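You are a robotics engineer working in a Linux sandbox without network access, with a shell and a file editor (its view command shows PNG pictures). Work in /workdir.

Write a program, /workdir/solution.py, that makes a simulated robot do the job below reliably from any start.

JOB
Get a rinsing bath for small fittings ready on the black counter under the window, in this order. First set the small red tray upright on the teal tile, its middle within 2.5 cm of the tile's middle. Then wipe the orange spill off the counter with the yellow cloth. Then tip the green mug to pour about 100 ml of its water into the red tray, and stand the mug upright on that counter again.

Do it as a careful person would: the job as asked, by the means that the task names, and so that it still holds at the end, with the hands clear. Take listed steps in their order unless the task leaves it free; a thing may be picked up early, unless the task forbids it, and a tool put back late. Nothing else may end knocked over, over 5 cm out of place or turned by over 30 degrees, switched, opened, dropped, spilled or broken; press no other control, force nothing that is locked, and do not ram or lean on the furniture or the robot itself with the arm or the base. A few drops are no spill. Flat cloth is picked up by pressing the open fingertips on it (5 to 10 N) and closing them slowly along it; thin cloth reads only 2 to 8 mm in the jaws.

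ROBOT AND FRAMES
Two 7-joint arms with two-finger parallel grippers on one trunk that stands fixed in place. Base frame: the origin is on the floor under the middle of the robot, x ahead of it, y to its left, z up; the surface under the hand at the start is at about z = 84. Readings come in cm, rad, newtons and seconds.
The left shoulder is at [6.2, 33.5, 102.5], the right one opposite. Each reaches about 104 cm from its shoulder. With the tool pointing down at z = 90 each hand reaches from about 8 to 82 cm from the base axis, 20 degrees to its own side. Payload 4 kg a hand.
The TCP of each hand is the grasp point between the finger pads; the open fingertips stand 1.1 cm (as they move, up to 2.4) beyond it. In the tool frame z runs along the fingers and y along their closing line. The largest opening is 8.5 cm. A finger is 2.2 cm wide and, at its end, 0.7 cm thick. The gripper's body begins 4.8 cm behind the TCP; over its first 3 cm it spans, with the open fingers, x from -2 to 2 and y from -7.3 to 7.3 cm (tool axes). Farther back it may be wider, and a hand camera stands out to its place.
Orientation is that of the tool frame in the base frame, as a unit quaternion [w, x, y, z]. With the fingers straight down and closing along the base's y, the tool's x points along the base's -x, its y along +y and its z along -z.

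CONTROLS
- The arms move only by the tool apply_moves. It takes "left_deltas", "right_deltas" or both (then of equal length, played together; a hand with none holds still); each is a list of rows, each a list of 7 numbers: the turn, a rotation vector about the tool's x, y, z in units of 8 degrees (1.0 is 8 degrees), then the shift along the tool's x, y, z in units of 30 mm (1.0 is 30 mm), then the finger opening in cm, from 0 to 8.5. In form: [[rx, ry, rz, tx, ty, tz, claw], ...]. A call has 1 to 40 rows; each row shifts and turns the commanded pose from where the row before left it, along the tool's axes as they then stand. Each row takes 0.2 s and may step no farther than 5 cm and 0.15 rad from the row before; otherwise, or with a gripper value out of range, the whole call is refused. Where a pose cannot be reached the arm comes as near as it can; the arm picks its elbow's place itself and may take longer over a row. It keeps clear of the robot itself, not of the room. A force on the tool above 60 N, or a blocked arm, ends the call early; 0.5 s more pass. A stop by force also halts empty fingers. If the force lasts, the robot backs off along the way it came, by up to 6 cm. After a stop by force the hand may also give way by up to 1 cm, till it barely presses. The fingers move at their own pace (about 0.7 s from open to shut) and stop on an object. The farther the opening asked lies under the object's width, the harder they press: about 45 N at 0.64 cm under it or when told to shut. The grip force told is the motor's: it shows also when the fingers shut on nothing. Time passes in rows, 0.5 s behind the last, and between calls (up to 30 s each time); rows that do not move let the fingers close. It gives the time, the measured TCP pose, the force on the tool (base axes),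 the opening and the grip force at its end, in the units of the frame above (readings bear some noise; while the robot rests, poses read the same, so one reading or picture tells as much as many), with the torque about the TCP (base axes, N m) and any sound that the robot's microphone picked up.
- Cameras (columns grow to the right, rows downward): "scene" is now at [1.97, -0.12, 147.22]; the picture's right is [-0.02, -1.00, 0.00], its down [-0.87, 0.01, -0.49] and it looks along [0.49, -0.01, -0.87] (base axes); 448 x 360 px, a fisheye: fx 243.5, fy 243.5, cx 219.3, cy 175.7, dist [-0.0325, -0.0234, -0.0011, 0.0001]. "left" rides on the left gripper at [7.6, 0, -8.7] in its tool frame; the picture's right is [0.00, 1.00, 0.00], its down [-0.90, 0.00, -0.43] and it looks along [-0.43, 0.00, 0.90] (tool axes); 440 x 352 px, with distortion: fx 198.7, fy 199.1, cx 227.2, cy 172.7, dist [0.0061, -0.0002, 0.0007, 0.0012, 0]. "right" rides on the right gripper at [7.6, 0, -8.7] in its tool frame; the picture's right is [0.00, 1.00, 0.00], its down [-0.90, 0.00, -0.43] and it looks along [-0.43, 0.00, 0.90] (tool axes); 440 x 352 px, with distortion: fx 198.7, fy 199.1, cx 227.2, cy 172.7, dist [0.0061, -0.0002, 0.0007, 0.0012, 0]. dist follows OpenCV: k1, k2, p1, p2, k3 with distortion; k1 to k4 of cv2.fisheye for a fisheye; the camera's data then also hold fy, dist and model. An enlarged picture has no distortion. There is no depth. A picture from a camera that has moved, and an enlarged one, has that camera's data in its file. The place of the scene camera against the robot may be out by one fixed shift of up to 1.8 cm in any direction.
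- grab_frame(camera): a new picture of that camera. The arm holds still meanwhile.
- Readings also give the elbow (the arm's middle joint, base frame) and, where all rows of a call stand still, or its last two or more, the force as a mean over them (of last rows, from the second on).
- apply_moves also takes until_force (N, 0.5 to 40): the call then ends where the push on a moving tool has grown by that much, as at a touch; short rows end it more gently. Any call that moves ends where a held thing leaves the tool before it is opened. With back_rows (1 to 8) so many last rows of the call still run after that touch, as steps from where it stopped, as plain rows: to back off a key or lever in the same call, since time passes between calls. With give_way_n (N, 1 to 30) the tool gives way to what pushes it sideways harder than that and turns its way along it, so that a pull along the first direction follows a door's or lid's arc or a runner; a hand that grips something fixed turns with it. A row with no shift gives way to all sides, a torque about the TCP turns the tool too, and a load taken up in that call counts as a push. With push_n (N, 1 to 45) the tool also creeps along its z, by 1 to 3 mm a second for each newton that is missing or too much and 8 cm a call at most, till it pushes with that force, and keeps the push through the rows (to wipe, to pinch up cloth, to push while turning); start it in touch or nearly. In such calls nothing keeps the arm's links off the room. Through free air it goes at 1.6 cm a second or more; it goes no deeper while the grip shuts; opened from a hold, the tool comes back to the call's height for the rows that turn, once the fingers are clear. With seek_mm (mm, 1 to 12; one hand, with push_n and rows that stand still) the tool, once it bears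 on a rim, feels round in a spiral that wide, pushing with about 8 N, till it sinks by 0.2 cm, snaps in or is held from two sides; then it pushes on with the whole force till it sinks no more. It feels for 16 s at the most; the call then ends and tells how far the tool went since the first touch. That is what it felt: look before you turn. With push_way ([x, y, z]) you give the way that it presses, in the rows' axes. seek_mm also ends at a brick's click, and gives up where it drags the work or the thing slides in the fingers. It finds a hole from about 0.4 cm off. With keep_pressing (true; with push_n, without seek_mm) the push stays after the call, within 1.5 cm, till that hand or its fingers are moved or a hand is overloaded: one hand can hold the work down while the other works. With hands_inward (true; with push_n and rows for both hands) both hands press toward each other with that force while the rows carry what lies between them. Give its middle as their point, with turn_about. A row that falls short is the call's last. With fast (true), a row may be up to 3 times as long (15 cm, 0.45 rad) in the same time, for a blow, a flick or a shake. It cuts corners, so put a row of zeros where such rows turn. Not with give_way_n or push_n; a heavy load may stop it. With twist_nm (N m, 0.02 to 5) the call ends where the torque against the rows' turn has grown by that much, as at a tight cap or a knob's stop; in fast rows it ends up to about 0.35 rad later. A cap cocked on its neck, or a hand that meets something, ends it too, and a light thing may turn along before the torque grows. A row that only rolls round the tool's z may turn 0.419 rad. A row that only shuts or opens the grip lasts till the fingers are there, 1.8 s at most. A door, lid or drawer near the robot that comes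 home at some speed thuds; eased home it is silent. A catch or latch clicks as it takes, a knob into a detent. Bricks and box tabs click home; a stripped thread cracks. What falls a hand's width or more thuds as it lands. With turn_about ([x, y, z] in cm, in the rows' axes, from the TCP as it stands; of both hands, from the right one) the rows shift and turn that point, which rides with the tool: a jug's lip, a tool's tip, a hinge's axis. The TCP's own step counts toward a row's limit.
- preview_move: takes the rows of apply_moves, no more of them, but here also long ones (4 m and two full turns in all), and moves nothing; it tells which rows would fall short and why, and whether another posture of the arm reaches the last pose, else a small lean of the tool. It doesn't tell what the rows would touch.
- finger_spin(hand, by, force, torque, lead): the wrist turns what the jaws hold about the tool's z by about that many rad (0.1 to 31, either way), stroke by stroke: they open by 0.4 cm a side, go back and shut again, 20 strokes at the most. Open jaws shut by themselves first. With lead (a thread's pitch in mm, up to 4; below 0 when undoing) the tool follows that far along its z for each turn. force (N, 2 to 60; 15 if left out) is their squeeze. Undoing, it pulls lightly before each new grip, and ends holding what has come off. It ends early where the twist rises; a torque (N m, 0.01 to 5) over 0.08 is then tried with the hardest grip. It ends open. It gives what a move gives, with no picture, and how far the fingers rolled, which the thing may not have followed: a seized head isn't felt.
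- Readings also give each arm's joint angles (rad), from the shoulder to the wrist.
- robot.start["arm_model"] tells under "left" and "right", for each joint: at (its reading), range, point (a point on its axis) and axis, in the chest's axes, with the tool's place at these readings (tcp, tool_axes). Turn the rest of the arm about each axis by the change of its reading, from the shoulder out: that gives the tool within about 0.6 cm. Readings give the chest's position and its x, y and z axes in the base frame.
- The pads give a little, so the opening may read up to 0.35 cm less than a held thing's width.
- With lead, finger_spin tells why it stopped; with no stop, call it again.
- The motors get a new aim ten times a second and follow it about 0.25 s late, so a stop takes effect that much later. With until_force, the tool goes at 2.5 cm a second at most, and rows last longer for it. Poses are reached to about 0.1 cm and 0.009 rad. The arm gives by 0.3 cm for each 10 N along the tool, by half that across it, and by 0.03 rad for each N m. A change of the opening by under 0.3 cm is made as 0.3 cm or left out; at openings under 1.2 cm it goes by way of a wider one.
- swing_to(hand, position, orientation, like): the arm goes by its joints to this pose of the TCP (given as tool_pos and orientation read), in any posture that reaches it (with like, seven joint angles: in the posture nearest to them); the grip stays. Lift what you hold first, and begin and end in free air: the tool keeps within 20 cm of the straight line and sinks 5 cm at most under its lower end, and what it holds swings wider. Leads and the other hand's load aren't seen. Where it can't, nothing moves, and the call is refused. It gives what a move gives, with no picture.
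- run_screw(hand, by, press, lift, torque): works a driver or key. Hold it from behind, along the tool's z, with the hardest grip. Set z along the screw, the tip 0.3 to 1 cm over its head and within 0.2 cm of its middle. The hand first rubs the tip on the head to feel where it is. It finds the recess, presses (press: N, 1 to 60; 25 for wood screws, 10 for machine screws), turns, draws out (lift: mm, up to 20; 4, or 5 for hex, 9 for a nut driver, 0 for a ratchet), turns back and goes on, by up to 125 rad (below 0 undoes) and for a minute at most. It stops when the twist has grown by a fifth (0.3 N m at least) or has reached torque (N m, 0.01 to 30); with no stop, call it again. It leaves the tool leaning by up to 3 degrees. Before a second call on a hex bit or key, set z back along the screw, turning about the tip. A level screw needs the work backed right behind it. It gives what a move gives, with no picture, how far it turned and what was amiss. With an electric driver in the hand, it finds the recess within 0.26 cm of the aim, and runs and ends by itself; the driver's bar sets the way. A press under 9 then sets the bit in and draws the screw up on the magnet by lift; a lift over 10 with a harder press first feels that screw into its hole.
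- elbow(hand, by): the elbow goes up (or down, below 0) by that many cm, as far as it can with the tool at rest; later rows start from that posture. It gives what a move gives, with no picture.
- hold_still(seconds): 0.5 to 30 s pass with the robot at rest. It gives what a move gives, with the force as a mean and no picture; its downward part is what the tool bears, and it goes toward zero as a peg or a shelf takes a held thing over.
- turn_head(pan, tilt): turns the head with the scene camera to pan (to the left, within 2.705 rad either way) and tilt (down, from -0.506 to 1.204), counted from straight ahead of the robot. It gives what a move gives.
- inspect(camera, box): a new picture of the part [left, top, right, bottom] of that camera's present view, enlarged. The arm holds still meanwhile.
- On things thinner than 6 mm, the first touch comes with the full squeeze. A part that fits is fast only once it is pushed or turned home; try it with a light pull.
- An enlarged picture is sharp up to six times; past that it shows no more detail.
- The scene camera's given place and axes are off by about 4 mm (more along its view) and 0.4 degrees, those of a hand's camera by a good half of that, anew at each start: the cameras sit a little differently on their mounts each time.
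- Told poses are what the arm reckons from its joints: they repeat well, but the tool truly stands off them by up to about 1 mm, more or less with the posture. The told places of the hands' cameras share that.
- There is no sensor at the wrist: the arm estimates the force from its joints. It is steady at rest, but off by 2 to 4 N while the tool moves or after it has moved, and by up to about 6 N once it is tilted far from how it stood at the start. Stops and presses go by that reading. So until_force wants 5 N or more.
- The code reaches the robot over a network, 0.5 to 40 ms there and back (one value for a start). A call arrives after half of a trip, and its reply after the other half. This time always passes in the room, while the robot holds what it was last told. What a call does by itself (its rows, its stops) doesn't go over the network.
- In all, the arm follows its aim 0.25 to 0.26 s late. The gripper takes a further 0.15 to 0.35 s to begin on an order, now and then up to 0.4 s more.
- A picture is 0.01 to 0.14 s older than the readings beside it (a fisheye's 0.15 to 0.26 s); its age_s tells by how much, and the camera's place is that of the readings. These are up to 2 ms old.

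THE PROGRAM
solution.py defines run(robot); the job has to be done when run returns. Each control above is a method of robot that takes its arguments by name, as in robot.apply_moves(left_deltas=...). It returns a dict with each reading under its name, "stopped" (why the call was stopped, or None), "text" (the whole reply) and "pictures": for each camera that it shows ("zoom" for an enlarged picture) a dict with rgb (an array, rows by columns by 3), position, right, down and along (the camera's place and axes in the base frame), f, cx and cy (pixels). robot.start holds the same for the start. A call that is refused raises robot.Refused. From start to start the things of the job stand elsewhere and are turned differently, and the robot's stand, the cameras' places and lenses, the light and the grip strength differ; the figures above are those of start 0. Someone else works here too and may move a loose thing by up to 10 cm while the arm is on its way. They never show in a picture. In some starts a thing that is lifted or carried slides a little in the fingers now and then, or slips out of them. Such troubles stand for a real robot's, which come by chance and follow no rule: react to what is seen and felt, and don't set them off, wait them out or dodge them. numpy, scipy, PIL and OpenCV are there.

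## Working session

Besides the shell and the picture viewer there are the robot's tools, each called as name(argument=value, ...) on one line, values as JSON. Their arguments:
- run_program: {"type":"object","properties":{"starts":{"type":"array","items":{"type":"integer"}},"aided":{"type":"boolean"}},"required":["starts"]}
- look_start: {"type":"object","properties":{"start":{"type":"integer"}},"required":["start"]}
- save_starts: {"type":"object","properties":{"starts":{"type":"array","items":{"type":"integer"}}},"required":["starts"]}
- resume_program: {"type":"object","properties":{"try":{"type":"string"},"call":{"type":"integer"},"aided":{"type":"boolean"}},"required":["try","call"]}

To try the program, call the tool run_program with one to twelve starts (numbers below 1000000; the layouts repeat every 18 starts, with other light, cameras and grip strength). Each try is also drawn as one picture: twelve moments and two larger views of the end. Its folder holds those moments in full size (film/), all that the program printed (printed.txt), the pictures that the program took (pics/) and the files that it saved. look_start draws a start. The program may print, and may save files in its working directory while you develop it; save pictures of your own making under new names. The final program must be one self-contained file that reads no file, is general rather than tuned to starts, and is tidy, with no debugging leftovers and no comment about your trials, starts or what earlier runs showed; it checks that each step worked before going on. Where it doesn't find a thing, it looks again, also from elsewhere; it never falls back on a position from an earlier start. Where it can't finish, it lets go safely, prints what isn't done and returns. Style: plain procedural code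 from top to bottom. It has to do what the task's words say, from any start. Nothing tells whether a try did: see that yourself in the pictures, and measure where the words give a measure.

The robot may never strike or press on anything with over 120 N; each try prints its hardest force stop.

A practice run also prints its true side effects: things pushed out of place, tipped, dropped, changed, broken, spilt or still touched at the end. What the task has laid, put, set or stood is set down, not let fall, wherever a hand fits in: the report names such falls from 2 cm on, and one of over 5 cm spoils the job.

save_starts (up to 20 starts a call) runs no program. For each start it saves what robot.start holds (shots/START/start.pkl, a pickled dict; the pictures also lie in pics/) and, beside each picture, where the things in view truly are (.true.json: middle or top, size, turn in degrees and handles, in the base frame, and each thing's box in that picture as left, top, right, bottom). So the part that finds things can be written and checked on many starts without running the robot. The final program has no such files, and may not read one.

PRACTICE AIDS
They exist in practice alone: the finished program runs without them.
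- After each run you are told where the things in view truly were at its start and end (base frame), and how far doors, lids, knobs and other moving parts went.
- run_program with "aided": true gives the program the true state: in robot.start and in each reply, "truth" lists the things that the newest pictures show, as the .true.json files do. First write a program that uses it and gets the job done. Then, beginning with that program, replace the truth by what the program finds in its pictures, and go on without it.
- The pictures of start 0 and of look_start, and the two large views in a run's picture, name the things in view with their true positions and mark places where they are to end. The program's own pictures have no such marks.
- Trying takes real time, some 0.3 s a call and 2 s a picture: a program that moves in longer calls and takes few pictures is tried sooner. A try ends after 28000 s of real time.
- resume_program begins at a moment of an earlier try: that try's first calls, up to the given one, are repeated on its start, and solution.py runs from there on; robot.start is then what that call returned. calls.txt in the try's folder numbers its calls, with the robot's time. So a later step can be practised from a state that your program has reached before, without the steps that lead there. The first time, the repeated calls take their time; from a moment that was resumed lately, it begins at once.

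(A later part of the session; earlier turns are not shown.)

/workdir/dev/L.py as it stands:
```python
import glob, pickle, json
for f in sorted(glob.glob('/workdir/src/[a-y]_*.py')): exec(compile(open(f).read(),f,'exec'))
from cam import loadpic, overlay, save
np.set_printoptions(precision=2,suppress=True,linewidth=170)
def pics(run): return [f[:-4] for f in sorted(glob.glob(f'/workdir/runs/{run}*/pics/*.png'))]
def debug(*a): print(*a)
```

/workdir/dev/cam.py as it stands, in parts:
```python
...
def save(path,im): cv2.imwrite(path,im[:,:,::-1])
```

```bash
cd /workdir/runs; for d in 020_start365 020_start371 021_start544 020_start389; do echo "== $d"; head -48 $d/calls.txt | cut -c1-150; done
```

```text
== 020_start365
1 7.5 s swing_to
2 15.7 s swing_to
3 16.9 s turn_head
4 18.0 s hold_still
5 18.0 s grab_frame
6 18.0 s grab_frame
7 18.2 s grab_frame
8 18.3 s grab_frame
9 18.4 s preview_move
10 21.4 s apply_moves
11 21.4 s grab_frame
12 21.7 s preview_move
13 24.1 s apply_moves
14 24.1 s grab_frame
15 24.3 s grab_frame
16 24.3 s inspect
17 24.8 s preview_move
18 24.8 s preview_move
19 27.7 s apply_moves
20 27.7 s grab_frame
21 29.8 s apply_moves
22 29.8 s preview_move
23 31.7 s apply_moves
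24 31.7 s grab_frame
25 31.8 s preview_move
26 33.7 s apply_moves
27 33.7 s grab_frame
28 33.9 s grab_frame
29 33.9 s inspect
30 34.3 s preview_move
31 34.3 s preview_move
32 36.0 s apply_moves
33 36.0 s grab_frame
34 39.6 s apply_moves
35 41.8 s apply_moves
36 45.5 s apply_moves
37 45.5 s grab_frame
38 45.5 s inspect
39 46.6 s apply_moves
40 48.7 s apply_moves
41 50.2 s apply_moves
42 51.6 s apply_moves
43 52.8 s apply_moves
44 52.8 s preview_move
45 54.4 s apply_moves
46 54.5 s grab_frame
47 54.6 s grab_frame
48 57.0 s apply_moves
== 020_start371
1 7.9 s swing_to
2 15.2 s swing_to
3 16.2 s turn_head
4 17.2 s hold_still
5 17.2 s grab_frame
6 17.3 s grab_frame
7 17.4 s grab_frame
8 17.6 s grab_frame
9 17.7 s preview_move
10 22.1 s apply_moves
11 22.2 s grab_frame
12 22.3 s preview_move
13 26.4 s apply_moves
14 26.4 s grab_frame
15 26.5 s preview_move
16 29.8 s apply_moves
17 29.8 s grab_frame
18 29.9 s grab_frame
19 29.9 s inspect
20 30.2 s preview_move
21 30.2 s preview_move
22 33.9 s apply_moves
23 33.9 s grab_frame
24 37.3 s apply_moves
25 39.5 s apply_moves
26 41.0 s apply_moves
27 42.5 s apply_moves
28 44.0 s apply_moves
29 45.1 s apply_moves
30 45.1 s preview_move
31 48.4 s apply_moves
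32 48.4 s grab_frame
33 48.6 s preview_move
34 52.2 s apply_moves
35 52.2 s grab_frame
36 52.4 s preview_move
37 55.5 s apply_moves
38 55.5 s grab_frame
39 55.6 s grab_frame
40 55.6 s inspect
41 56.0 s preview_move
42 56.0 s preview_move
43 60.3 s apply_moves
44 60.3 s grab_frame
45 63.0 s apply_moves
46 65.1 s apply_moves
47 70.1 s apply_moves
48 71.6 s apply_moves
== 021_start544
1 7.9 s swing_to
2 15.8 s swing_to
3 16.9 s turn_head
4 17.9 s hold_still
5 17.9 s grab_frame
6 18.0 s grab_frame
7 18.1 s grab_frame
8 18.2 s grab_frame
9 18.4 s preview_move
10 20.6 s apply_moves
11 20.6 s grab_frame
12 20.9 s preview_move
13 23.6 s apply_moves
14 23.6 s grab_frame
15 25.4 s turn_head
16 26.4 s hold_still
17 26.4 s grab_frame
18 26.4 s inspect
19 27.0 s preview_move
20 27.0 s preview_move
21 28.9 s apply_moves
22 28.9 s grab_frame
23 30.2 s apply_moves
24 30.2 s preview_move
25 33.3 s apply_moves
26 33.3 s grab_frame
27 33.4 s preview_move
28 36.2 s apply_moves
29 36.2 s grab_frame
30 36.6 s grab_frame
31 36.6 s inspect
32 37.0 s preview_move
33 37.0 s preview_move
34 39.2 s apply_moves
35 39.2 s grab_frame
36 42.1 s apply_moves
37 44.0 s apply_moves
38 46.1 s apply_moves
39 47.6 s apply_moves
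40 48.9 s apply_moves
41 50.0 s apply_moves
42 50.0 s preview_move
43 52.3 s apply_moves
44 52.3 s grab_frame
45 52.5 s preview_move
46 55.1 s apply_moves
47 55.1 s grab_frame
48 55.4 s preview_move
== 020_start389
1 8.0 s swing_to
2 15.4 s swing_to
3 16.4 s turn_head
4 17.5 s hold_still
5 17.5 s grab_frame
6 17.5 s grab_frame
7 17.6 s grab_frame
8 17.8 s grab_frame
9 17.9 s preview_move
10 22.4 s apply_moves
11 22.4 s grab_frame
12 22.5 s preview_move
13 26.6 s apply_moves
14 26.6 s grab_frame
15 26.8 s preview_move
16 30.0 s apply_moves
17 30.0 s grab_frame
18 30.2 s grab_frame
19 30.2 s inspect
20 30.6 s preview_move
21 30.6 s preview_move
22 34.8 s apply_moves
23 34.8 s grab_frame
24 35.7 s apply_moves
25 35.8 s grab_frame
26 36.7 s apply_moves
27 36.7 s grab_frame
28 37.5 s apply_moves
29 40.1 s apply_moves
30 42.0 s apply_moves
31 48.8 s apply_moves
32 48.8 s grab_frame
33 48.9 s inspect
34 49.9 s apply_moves
35 52.0 s apply_moves
36 53.8 s apply_moves
37 55.2 s apply_moves
38 55.2 s preview_move
39 56.5 s apply_moves
40 56.5 s grab_frame
41 56.7 s grab_frame
42 59.1 s apply_moves
43 61.2 s swing_to
44 61.2 s grab_frame
45 61.3 s grab_frame
46 61.3 s preview_move
47 63.6 s apply_moves
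48 63.6 s grab_frame
```

```bash
cd /workdir; grep -n "^def " solution.py; cat dev/drips.py; sed -n '/^def run/,$p' solution.py
```

```text
47:def turn(vector):
51:def turn_vector(matrix):
55:def heading(angle):
59:def bearing(vector):
63:def wrap(angle, period=2 * np.pi):
67:def on_counter(place, height=0.0):
73:def gap(a, b):
77:def middle_of(found):
82:def nearest(points, others):
87:def compose(outer, inner):
91:def inverse(pose):
95:def raised(pose, height):
99:def standing(place, height=0.0):
104:def placed(pose, points):
108:def path_distance(start, end, place):
114:def box_distance(place, half, points):
120:def mug_distance(mug, points):
128:def hand_room(pose, mug):
132:def leaning_tool(toward, lean):
139:def ring(radius, z, count=48):
144:def rounded_box(half, corner, z):
160:def project(picture, points):
179:def on_level(picture, pixels, z):
196:def sample(image, pixels):
203:def in_view(picture, pixels, margin=2):
208:def hue_saturation_value(picture):
219:def colour_mask(picture, colour):
228:def blobs(picture, colour, height, near=None, within=20.0):
246:def wall_distance(points):
252:def find_wall(picture):
270:def outline(picture, mask, convex):
280:def outside_hull(corners, pixels):
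287:def outside_by(picture, points, pixels):
292:def fit_silhouette(picture, mask, body, guesses, convex=False):
316:def find_box(picture, colour, shape, height, near=None):
332:def find_tile(picture, near=None):
336:def find_tray(picture, near=None, height=0.0):
340:def mug_mask(picture, near=None):
349:def find_mug(picture, near=None):
368:def inner_radius(height):
372:def water_ml(level):
377:def kept_ml(tilt):
385:def tilt_keeping(ml):
389:def fit_slide(picture, tool, grasp):
403:def stays_within(picture, colour, body):
414:def fit_water(picture, pose):
453:def gauge_mug(picture, mug):
463:def find_cloth(picture, near=None):
469:def find_spill(picture, near=None):
479:def find_stains(picture, spill, cloth):
493:def patch_points(picture, mask, step=0.5):
503:def find_clutter(picture):
513:def other(hand):
517:def tool_pose(hand):
522:def jaw_width(hand):
526:def shoulder(hand):
530:def strain(hand, pose):
551:def between(first, last, share):
555:def along_route(poses, count=8):
559:def rows_through(start, poses, claw, step, turn_step):
571:def can_follow(robot, hand, poses):
580:def play(robot, hand, rows, **options):
591:def move(robot, hand, poses, claw=None, step=4.0, turn_step=0.14, **options):
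596:def set_jaws(robot, hand, *openings, **options):
600:def pause(robot, seconds):
604:def lower_to_touch(robot, hand, pose, force=6.0):
610:def travel_height(pose):
614:def rise(robot, hand):
623:def park(robot, hand):
642:def bring(robot, hand, pose, claw):
660:def aim_head(robot, pan, tilt):
667:def snapshot(robot, camera):
671:def enlarged(robot, camera, whole, points):
681:def around(place, radius, height=0.0):
685:def head_closeup(robot, place, radius, height=0.0):
691:def survey(robot, finder, what):
708:def view_poses(hand, target):
720:def best_viewer(target):
724:def view_from_above(robot, hand, target, attempt=0):
731:def look_from_above(robot, hand, place, height, finder, what):
746:def hovering(pose):
750:def approach_and_grip(robot, hand, grasp, place, height, finder, period):
778:def still_held(hand):
782:def let_go(robot):
789:def put_down(robot):
805:def tray_grasps():
813:def plan_tray(tray, height, tile, mug):
835:def tray_route(hand, grasp, tray, goal, mug):
853:def tray_height(tray, tile):
858:def look_at_tray_and_tile(robot, hand, tray, tile):
869:def carry_tray(robot, hand, grasp, route, goal, tile_by_head):
880:def set_tray_on_tile(robot, within):
913:def mug_grasp(azimuth, side, lean):
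921:def tipped_mug(tray, way, azimuth, tilt):
933:def pour_options(tray):
943:def plan_pour(mug, tray):
959:def free_spots(mug, tray, clutter, keep_off):
974:def plan_shift(mug, tray, spots):
997:def mug_route(start, end, clutter):
1008:def held_mug(hand, grasp):
1012:def carry(robot, hand, grasp, poses):
1016:def slide_now(robot, hand, grasp):
1022:def carry_watching(robot, hand, grasp, route):
1035:def stand_mug(robot, hand, grasp, origin, clutter):
1051:def look_at_mug(robot, mug, hand=None):
1056:def look_for_clutter(robot):
1061:def shift_mug(robot, mug, tray, keep_off):
1080:def zigzag(stain, way, tile, keep_off):
1098:def hull_points(points):
1102:def plan_wipe(cloth, lanes, home, tray, tile, mug):
1130:def pressing(hand):
1134:def pinch_cloth(robot, hand, point, axes):
1148:def drag_cloth(robot, hand, points, **options):
1154:def rub(robot, hand, lanes):
1161:def release_cloth(robot):
1169:def look_for_stains(robot, hand, spill, cloth):
1185:def wipe_spill(robot, tray, tile):
1225:def measure_water(robot, hand, mug):
1235:def tip_mug(robot, hand, grasp, tray, way, azimuth, onset, end):
1257:def pour_water(robot, tray):
1304:def clear_hands(robot):
1315:def run(robot):
# before/after difference round the tray, from head pictures with the same aim
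import sys
exec(open('/workdir/dev/L.py').read())
from PIL import Image, ImageDraw
def debug(*a): pass
state['wall']=(0,75)
tiles=[]
for d in sorted(sum([glob.glob(f'/workdir/runs/{r}*') for r in sys.argv[1:]],[])):
    al=sorted(glob.glob(d+'/pics/*.png')); zs=[f for f in al if f.endswith('zoom.png')]
    a=loadpic([f for f in al if f.endswith('scene.png')][-1][:-4])
    b=loadpic([f for f in al if f.endswith('scene.png') and f<zs[-1]][-1][:-4])
    state['wall']=find_wall(a); t=find_tray(a,None,0.9)
    o=np.arange(-20,20,0.25)
    g=np.stack([t[0]-o[:,None]+0*o[None],t[1]-o[None]+0*o[:,None],np.full((len(o),)*2,84.)],-1)
    A,B=[sample(cv2.GaussianBlur(p['rgb'],(0,0),0.7),project(p,g)) for p in (a,b)]
    im=Image.fromarray(np.clip(0.6*A+5*np.clip(A-B*np.median(A)/np.median(B)-2,0,None),0,255).astype(np.uint8)); ImageDraw.Draw(im).text((2,2),d[18:],fill=(255,255,0)); tiles.append(im)
w,h=tiles[0].size; n=8 if len(tiles)>12 else 6; W=Image.new('RGB',((w+2)*n,(h+2)*((len(tiles)+n-1)//n)))
for k,im in enumerate(tiles): W.paste(im,((w+2)*(k%n),(h+2)*(k//n)))
W.save('/workdir/viz/t.png')
def run(robot):
    state.update(reply=robot.start, wall=(0.0, 200.0), head=None, held=None, parked=set(), unwound=set(),
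                 claw={hand: 8.5 for hand in SIDE})
    to_do = ["set the tray on the tile", "wipe up the spill", "pour about 100 ml", "check the tray's place"]
    try:
        state["wall"] = survey(robot, find_wall, "the back of the counter")
        tray, tile = set_tray_on_tile(robot, 1.2)
        to_do.pop(0)
        wipe_spill(robot, tray, tile)
        to_do.pop(0)
        tray, tile = set_tray_on_tile(robot, 2.0)
        poured = pour_water(robot, tray)
        to_do.pop(0)
        tray, tile = set_tray_on_tile(robot, 2.2)
        print(f"Done: tray {gap(tray, tile):.1f} cm off the tile's middle, spill wiped, {poured:.0f} ml poured.")
    except Exception as trouble:
        print(f"Stopped: {trouble}. Not done: {'; '.join(to_do)}.")
    try:
        clear_hands(robot)
    except robot.Refused as refusal:
        print(f"The hands aren't clear: {refusal}")
```

View /workdir/runs/021_start556/film.png

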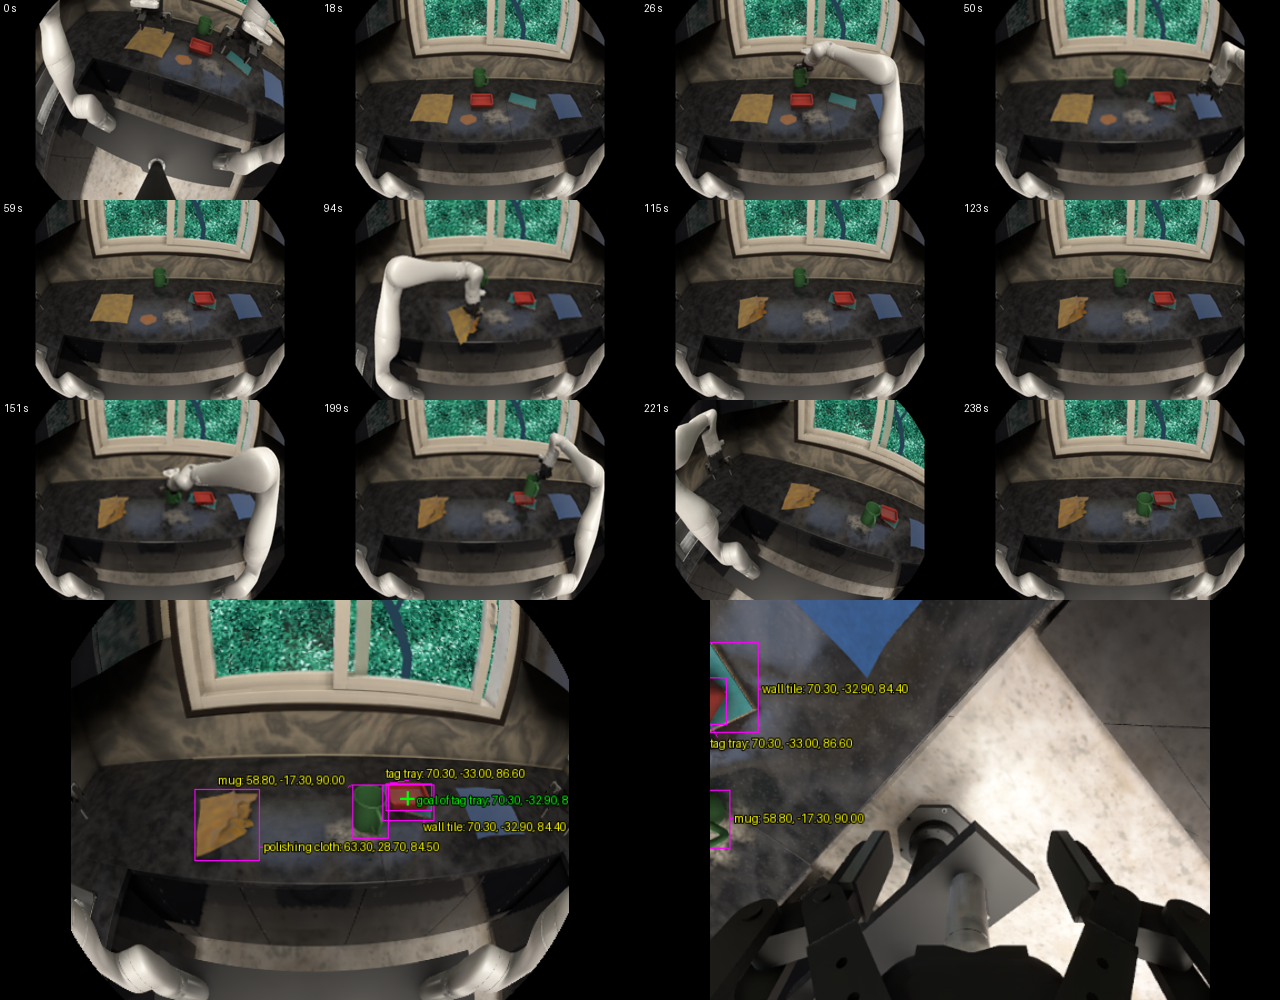

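View /workdir/runs/021_start547/film.png

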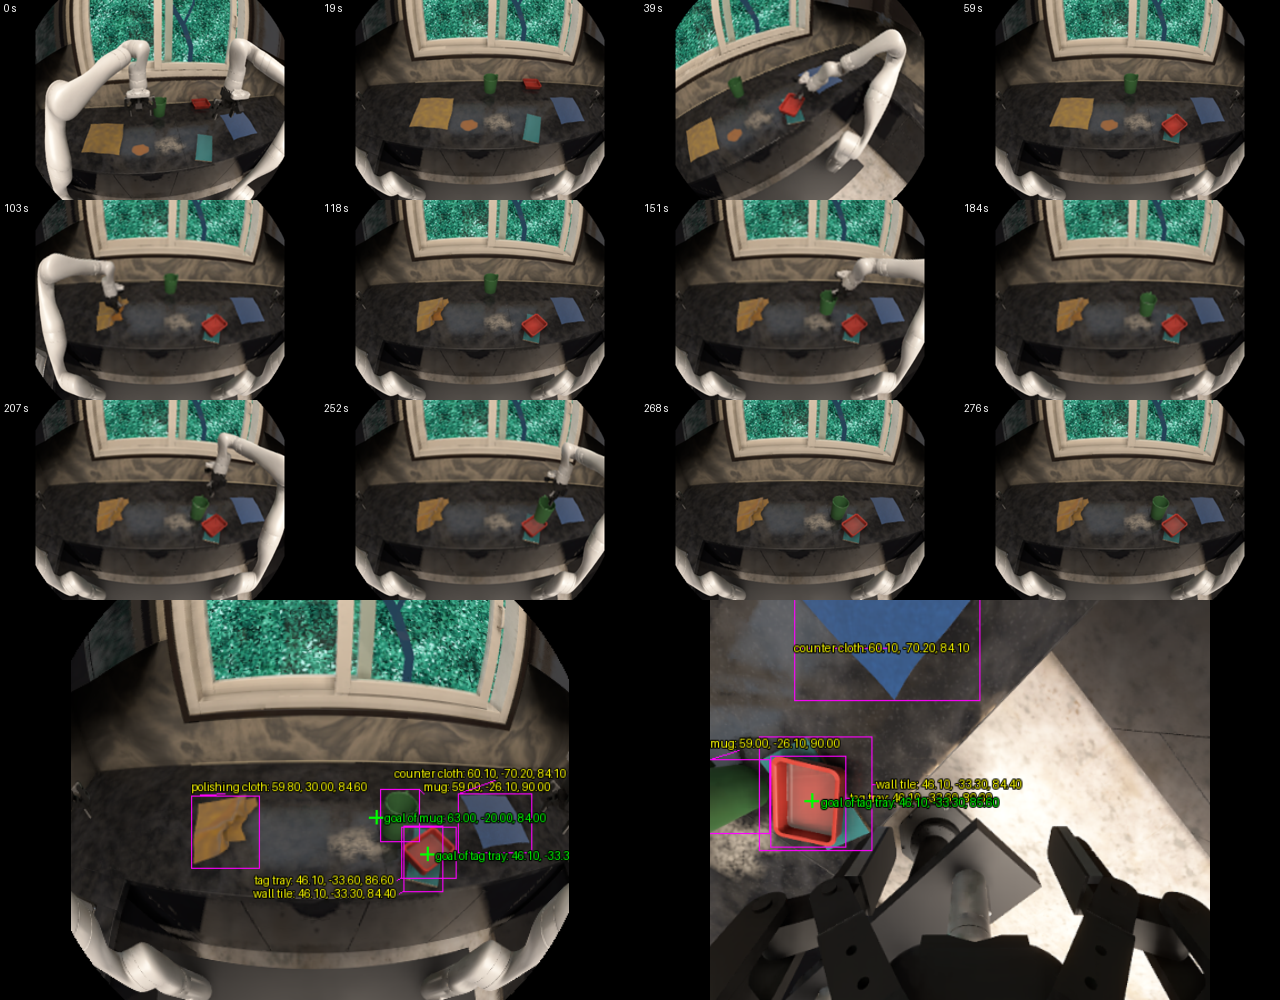

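```bash
cd /workdir; sed -n '746,803p;869,911p;1012,1050p;1185,1303p' solution.py
```

```text
def hovering(pose):
    return pose[0] + 4.0 * UP - 1.0 * pose[1][:, 2], pose[1]


def approach_and_grip(robot, hand, grasp, place, height, finder, period):
    """Grip a standing thing at a grasp given in its own frame. Gives its place, and whether it is held."""
    pose = compose(standing(place, height), grasp)
    if not bring(robot, hand, hovering(pose), JAWS_AJAR):
        return place, False
    for _ in range(3):
        seen = finder(snapshot(robot, hand), place)
        if seen is None:
            return place, False
        seen[2] = place[2] + wrap(seen[2] - place[2], period)
        if gap(seen, place) > 2.5 or abs(seen[2] - place[2]) > 0.35:
            return seen, False
        settled, place = gap(seen, place) < 0.7, seen
        pose = compose(standing(place, height), grasp)
        if settled:
            break
        move(robot, hand, [hovering(pose)])
    if not move(robot, hand, [raised(pose, 3.0), pose], step=0.5, until_force=8.0):
        move(robot, hand, [hovering(pose)])
        return place, False
    state["held"] = hand, tool_pose(hand)
    set_jaws(robot, hand, 2.0, 1.2, 0.0, 0.0)
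    if 0.15 < jaw_width(hand) < 1.6:
        return place, True
    let_go(robot)
    return place, False


def still_held(hand):
    return jaw_width(hand) > 0.12


def let_go(robot):
    hand, _ = state["held"]
    set_jaws(robot, hand, 1.5, JAWS_AJAR)
    state["held"] = None
    move(robot, hand, [raised(tool_pose(hand), 3.0), hovering(tool_pose(hand))], step=1.5)


def put_down(robot):
    """Lower whatever is held until it stands, and let go."""
    hand, gripped_at = state["held"]
    for inward in (0.0, 2.0, 2.0):
        position, axes = tool_pose(hand)
        position -= inward * heading(bearing(position - shoulder(hand)))
        position[2] = gripped_at[0][2] - 1.6
        if not still_held(hand) or lower_to_touch(robot, hand, (position, axes)):
            break
        if tool_pose(hand)[0][2] < gripped_at[0][2] - 1.0:
            break
    let_go(robot)


# ---------------------------------------------------------------- the tray
def carry_tray(robot, hand, grasp, route, goal, tile_by_head):
    """Carry the gripped tray to the goal on the tile, following the tile if it has been moved, and set it down."""
    if not (move(robot, hand, route, step=2.0, turn_step=0.1) and still_held(hand)):
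        return
    now = None if tile_by_head is None else find_tile(head_closeup(robot, goal, 20.0), tile_by_head)
    if now is not None and gap(now, tile_by_head) > 1.5:
        goal = goal + (now - tile_by_head) * [1, 1, 0]
    put = compose(standing(goal, TILE_HEIGHT), grasp)
    move(robot, hand, [raised(put, route[-1][0][2] - put[0][2]), raised(put, 1.6)], step=1.5)


def set_tray_on_tile(robot, within):
    """Gives the places of tray and tile once the tray's middle is that near the tile's."""
    tile = survey(robot, find_tile, "the teal tile")
    tray = survey(robot, find_tray, "the red tray")
    mug = survey(robot, find_mug, "the green mug")
    hand = best_viewer((tile + tray) / 2)
    for attempt in range(8):
        tray, tile = look_at_tray_and_tile(robot, hand, tray, tile)
        if gap(tray, tile) < (within if attempt < 4 else 2.0):
            return tray, tile
        if path_distance(tray, tile, mug) < 27:
            mug = look_at_mug(robot, mug, hand)
        tile_by_head = find_tile(head_closeup(robot, tile, 20.0), tile)
        height = tray_height(tray, tile)
        for hand, grasp, yaw in plan_tray(tray, height, tile, mug)[:90:3]:
            goal = np.array([tile[0], tile[1], yaw])
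            pick, route = compose(standing(tray, height), grasp), tray_route(hand, grasp, tray, goal, mug)
            if route and can_follow(robot, hand, [hovering(pick), pick, *route]):
                break
        else:
            raise RuntimeError("the tray or the tile is out of reach")
        tray, held = approach_and_grip(robot, hand, grasp, tray, height,
                                       lambda picture, near: find_tray(picture, near, height), np.pi)
        if held:
            route[0] = raised(tool_pose(hand), route[0][0][2] - tool_pose(hand)[0][2])
            carry_tray(robot, hand, grasp, route, goal, tile_by_head)
            tray = np.array([*compose(tool_pose(hand), inverse(grasp))[0][:2], yaw])
            put_down(robot)
    raise RuntimeError("the tray isn't on the middle of the tile")


# ---------------------------------------------------------------- the mug
def carry(robot, hand, grasp, poses):
    return move(robot, hand, [compose(pose, grasp) for pose in poses], step=2.2, turn_step=0.09) and still_held(hand)


def slide_now(robot, hand, grasp):
    """How far the mug has slid down in the fingers, by the hand's camera; a lot if it doesn't show where it should."""
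    slide = fit_slide(snapshot(robot, hand), tool_pose(hand), grasp) if still_held(hand) else None
    return 3.0 if slide is None else slide


def carry_watching(robot, hand, grasp, route):
    """Lift the upright mug a little and carry it on in stages. Gives the grasp as it is then, or None if loose."""
    at_rest, slide = min(slide_now(robot, hand, grasp), 0.8), 0.0
    lift = on_counter(route[0][0], CARRY_HEIGHT), route[0][1]
    for stage in [[lift]] + [route[first:first + 6] for first in range(0, len(route), 6)]:
        if not carry(robot, hand, raised(grasp, slide), stage):
            return None
        slide = max(0.0, slide_now(robot, hand, grasp) - at_rest)
        if slide > 1.2:
            return None
    return raised(grasp, slide)


def stand_mug(robot, hand, grasp, origin, clutter):
    """Set the mug down on the first bare place on the way back to where it stood. Gives where it is to be expected."""
    position, axes = held_mug(hand, grasp)
    route = mug_route(standing([*position[:2], bearing(axes[:, 0])]), standing(origin), clutter)
    places = np.array([pose[0] for pose in route])
    bare = (nearest(places, clutter) > 9) & (wall_distance(places) < COUNTER_DEPTH - 10)
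    if still_held(hand) and not bare[0] and gap(position, origin) > 2:
        slide = max(0.0, slide_now(robot, hand, grasp) + 0.5)
        route = route[:bare.argmax() + 3] if bare.any() else route
        route.append((on_counter(route[-1][0], CARRY_HEIGHT), route[-1][1]))
        carry(robot, hand, grasp, [raised(pose, slide) for pose in route])
    position, axes = held_mug(hand, grasp)
    put_down(robot)
    return np.array([position[0], position[1], bearing(axes[:, 0])])


def wipe_spill(robot, tray, tile):
    """Wipe until no stain shows, and leave the cloth where it lay."""
    cloth = survey(robot, find_cloth, "the yellow cloth")
    spill = survey(robot, find_spill, "the orange spill")
    viewer = best_viewer(middle_of(cloth))
    spill = stain = look_from_above(robot, viewer, middle_of(spill), 0.0, find_spill, "the orange spill")
    home, rounds = None, 0
    for _ in range(7):
        mug = survey(robot, find_mug, "the green mug")
        if path_distance(middle_of(cloth), middle_of(spill), mug) < 28:
            mug = look_at_mug(robot, mug)
        cloth = look_from_above(robot, viewer, middle_of(cloth), 0.0, find_cloth, "the yellow cloth")
        goal = middle_of(cloth) if home is None else home
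        way = bearing(middle_of(spill) - goal)
        lanes = goal[None] if stain is None else zigzag(stain, way, tile, 2.4 if rounds else 4.5)
        plans = plan_wipe(cloth, lanes, goal, tray, tile, mug) if mug_distance(mug, lanes).min() > 6.5 else []
        if not plans:
            shift_mug(robot, mug, tray, np.vstack([around(middle_of(spill), radius) for radius in (7.0, 14.0)]))
            continue
        hand, point, axes = plans[0]
        offset = point - middle_of(cloth)
        if not pinch_cloth(robot, hand, point, axes):
            continue
        home = goal
        if stain is not None:
            rub(robot, hand, lanes)
            rounds += 1
        if still_held(hand):
            drag_cloth(robot, hand, [home - 0.2 * offset, home + 0.8 * offset])
        left_at = tool_pose(hand)[0] - offset
        release_cloth(robot)
        cloth = look_from_above(robot, viewer, left_at, 0.0, find_cloth, "the yellow cloth")
        stain = look_for_stains(robot, viewer, spill, cloth)
        if stain is None and gap(middle_of(cloth), home) < 3.5:
            return
    raise RuntimeError("some of the spill is left" if stain is not None else "the cloth isn't back in its place")


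# ---------------------------------------------------------------- pouring

def measure_water(robot, hand, mug):
    """The water in the standing mug in ml, from enlarged pictures of the hand's camera."""
    for attempt in range(4):
        if view_from_above(robot, hand, on_counter(mug, MUG_HEIGHT), attempt):
            water = gauge_mug(enlarged(robot, hand, snapshot(robot, hand), around(mug, MUG_RIM + 1.2, MUG_HEIGHT)), mug)
            if water is not None:
                return water
    return None


def tip_mug(robot, hand, grasp, tray, way, azimuth, onset, end):
    """Tip the mug over the tray till the water has run down to the lip, and right it. True if it got to pour."""
    def tipped(tilts):
        return [tipped_mug(tray, way, azimuth, tilt) for tilt in tilts]

    def tray_in_place():
        return stays_within(snapshot(robot, hand), "red", placed(standing(tray, TILE_HEIGHT), TRAY_SHAPE))

    short = onset - rad(9)
    ready = (tray_in_place() is not False and carry(robot, hand, grasp, tipped(np.linspace(0, short, 14)))
             and tray_in_place())
    if ready:
        tilts = np.linspace(short, end, int(np.ceil((end - short) / 0.04)) + 1)
        carry(robot, hand, grasp, tipped([*tilts, *[end] * POURING_ROWS]))
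    if still_held(hand):
        tilt = np.arccos(held_mug(hand, grasp)[1][2, 2].clip(max=1))
        back = np.clip([tilt - 0.11, tilt - 0.22, *[tilt - 0.28] * 8], 0, None)
        move(robot, hand, [compose(pose, grasp) for pose in tipped(back)], turn_step=0.148)
        carry(robot, hand, grasp, tipped([*np.linspace(back[-1], 0, 14), *[0] * 5]))
    return ready


def pour_water(robot, tray):
    """Gives the ml that went into the tray."""
    mug = survey(robot, find_mug, "the green mug")
    full, tipped_to, brimming = None, None, BRIMMING_TILT
    for attempt in range(10):
        mug = look_at_mug(robot, mug)
        plans = plan_pour(mug, tray)
        handy = plans and plans[0][0] < min(pour_options(tray))[0] + 4 + 2 * attempt
        water = measure_water(robot, best_viewer(mug), mug) if handy or full is not None else None
        if water is None:
            mug = shift_mug(robot, mug, tray, around(mug, 0.0))
            continue
        if tipped_to is None:
            full = water
        if full - water > WANTED_ML + 2 * NEAR_ENOUGH_ML:
            raise RuntimeError(f"{full - water:.0f} ml have left the mug, which is too much")
        if full - water > WANTED_ML - NEAR_ENOUGH_ML:
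            return full - water
        if tipped_to is not None:
            brimming = (brimming + np.clip(tipped_to - tilt_keeping(water), 0.0, 3 * BRIMMING_TILT)) / 2
        if not handy:
            mug = shift_mug(robot, mug, tray, around(mug, 0.0))
            continue
        clutter = look_for_clutter(robot)
        for _, hand, way, azimuth, grasp in plans[:40:4]:
            pick = compose(standing(mug), grasp)
            tipping = [compose(tipped_mug(tray, way, azimuth, tilt), grasp) for tilt in rad([0, 25, 50, 80])]
            if can_follow(robot, hand, [hovering(pick), pick, *tipping]):
                break
        mug, held = approach_and_grip(robot, hand, grasp, mug, 0.0, find_mug, 2 * np.pi)
        if not held:
            continue
        route = mug_route(standing(mug), tipped_mug(tray, way, azimuth, 0.0), clutter)
        end = tilt_keeping(full - WANTED_ML) + brimming
        sag = LEANED_SAG if np.arccos(-grasp[1][2, 2]) > 2 * MUG_TAPER else 0.0
        firm = carry_watching(robot, hand, grasp, route)
        poured = firm and tip_mug(robot, hand, firm, tray, way, azimuth, tilt_keeping(water), end + sag)
        mug = stand_mug(robot, hand, grasp, mug, clutter)
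        if poured:
            tipped_to = end
        else:
            tray, _ = set_tray_on_tile(robot, 2.0)
    raise RuntimeError("can't make sure that the tray has got its water")


# ---------------------------------------------------------------- the job
```

```bash
cd /workdir; cat > dev/strip.py <<'E'
import sys,glob
from PIL import Image, ImageDraw
def strip(d,lo,hi):
    calls=[l.split() for l in open(d+'/calls.txt') if l[0].isdigit()]
    fs=iter(f for f in sorted(glob.glob(d+'/pics/*.png')) if not f.split('/')[-1].startswith('000'))
    out=[]
    for c in calls:
        if c[3] in('grab_frame','inspect'):
            f=next(fs)
            if lo<=float(c[1])<=hi and not f.endswith('zoom.png'):
                im=Image.open(f).convert('RGB').resize((220,176)); ImageDraw.Draw(im).text((2,2),f'{d[-3:]} c{c[0]} {c[1]}s',fill=(255,255,0)); out.append(im)
    return out
rows=[]
for a in sys.argv[1:]:
    d,lo,hi=a.split(':'); s=strip(glob.glob('/workdir/runs/'+d)[0],float(lo),float(hi))
    rows+=[s[i:i+8] for i in range(0,len(s),8)]
W=Image.new('RGB',(222*8,178*len(rows)))
for r,row in enumerate(rows):
    for k,im in enumerate(row): W.paste(im,(222*k,178*r))
W.save('/workdir/viz/strip.png')
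E
python3 dev/strip.py 020_start365:24:37 020_start371:29:100 021_start544:23:66 021_start547:180:245
```

```text
(no output)
```

View /workdir/viz/strip.png

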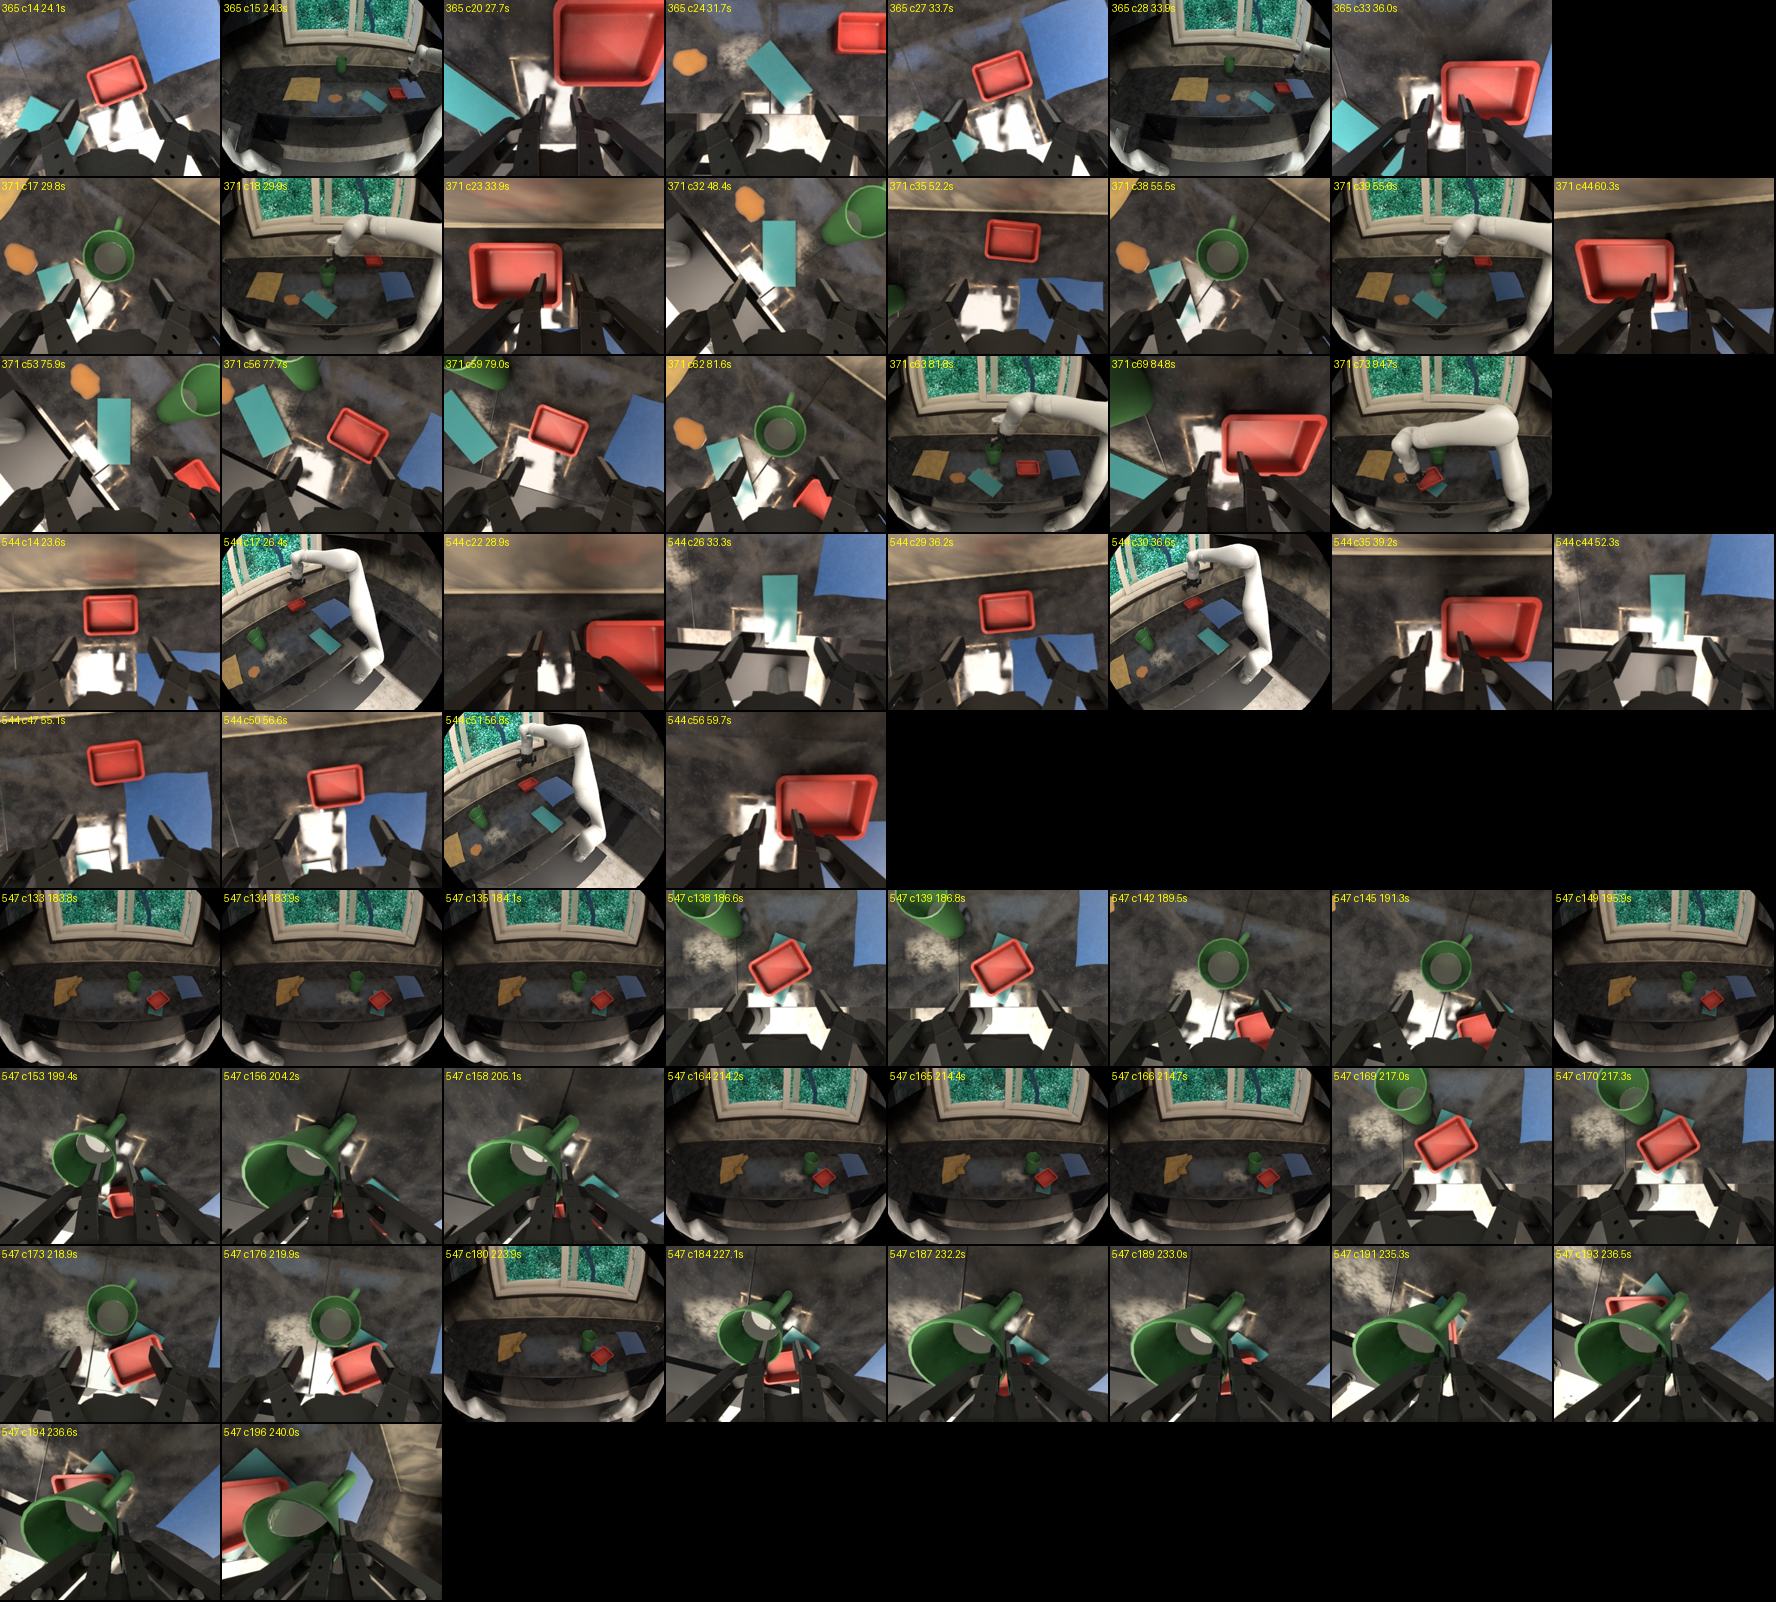

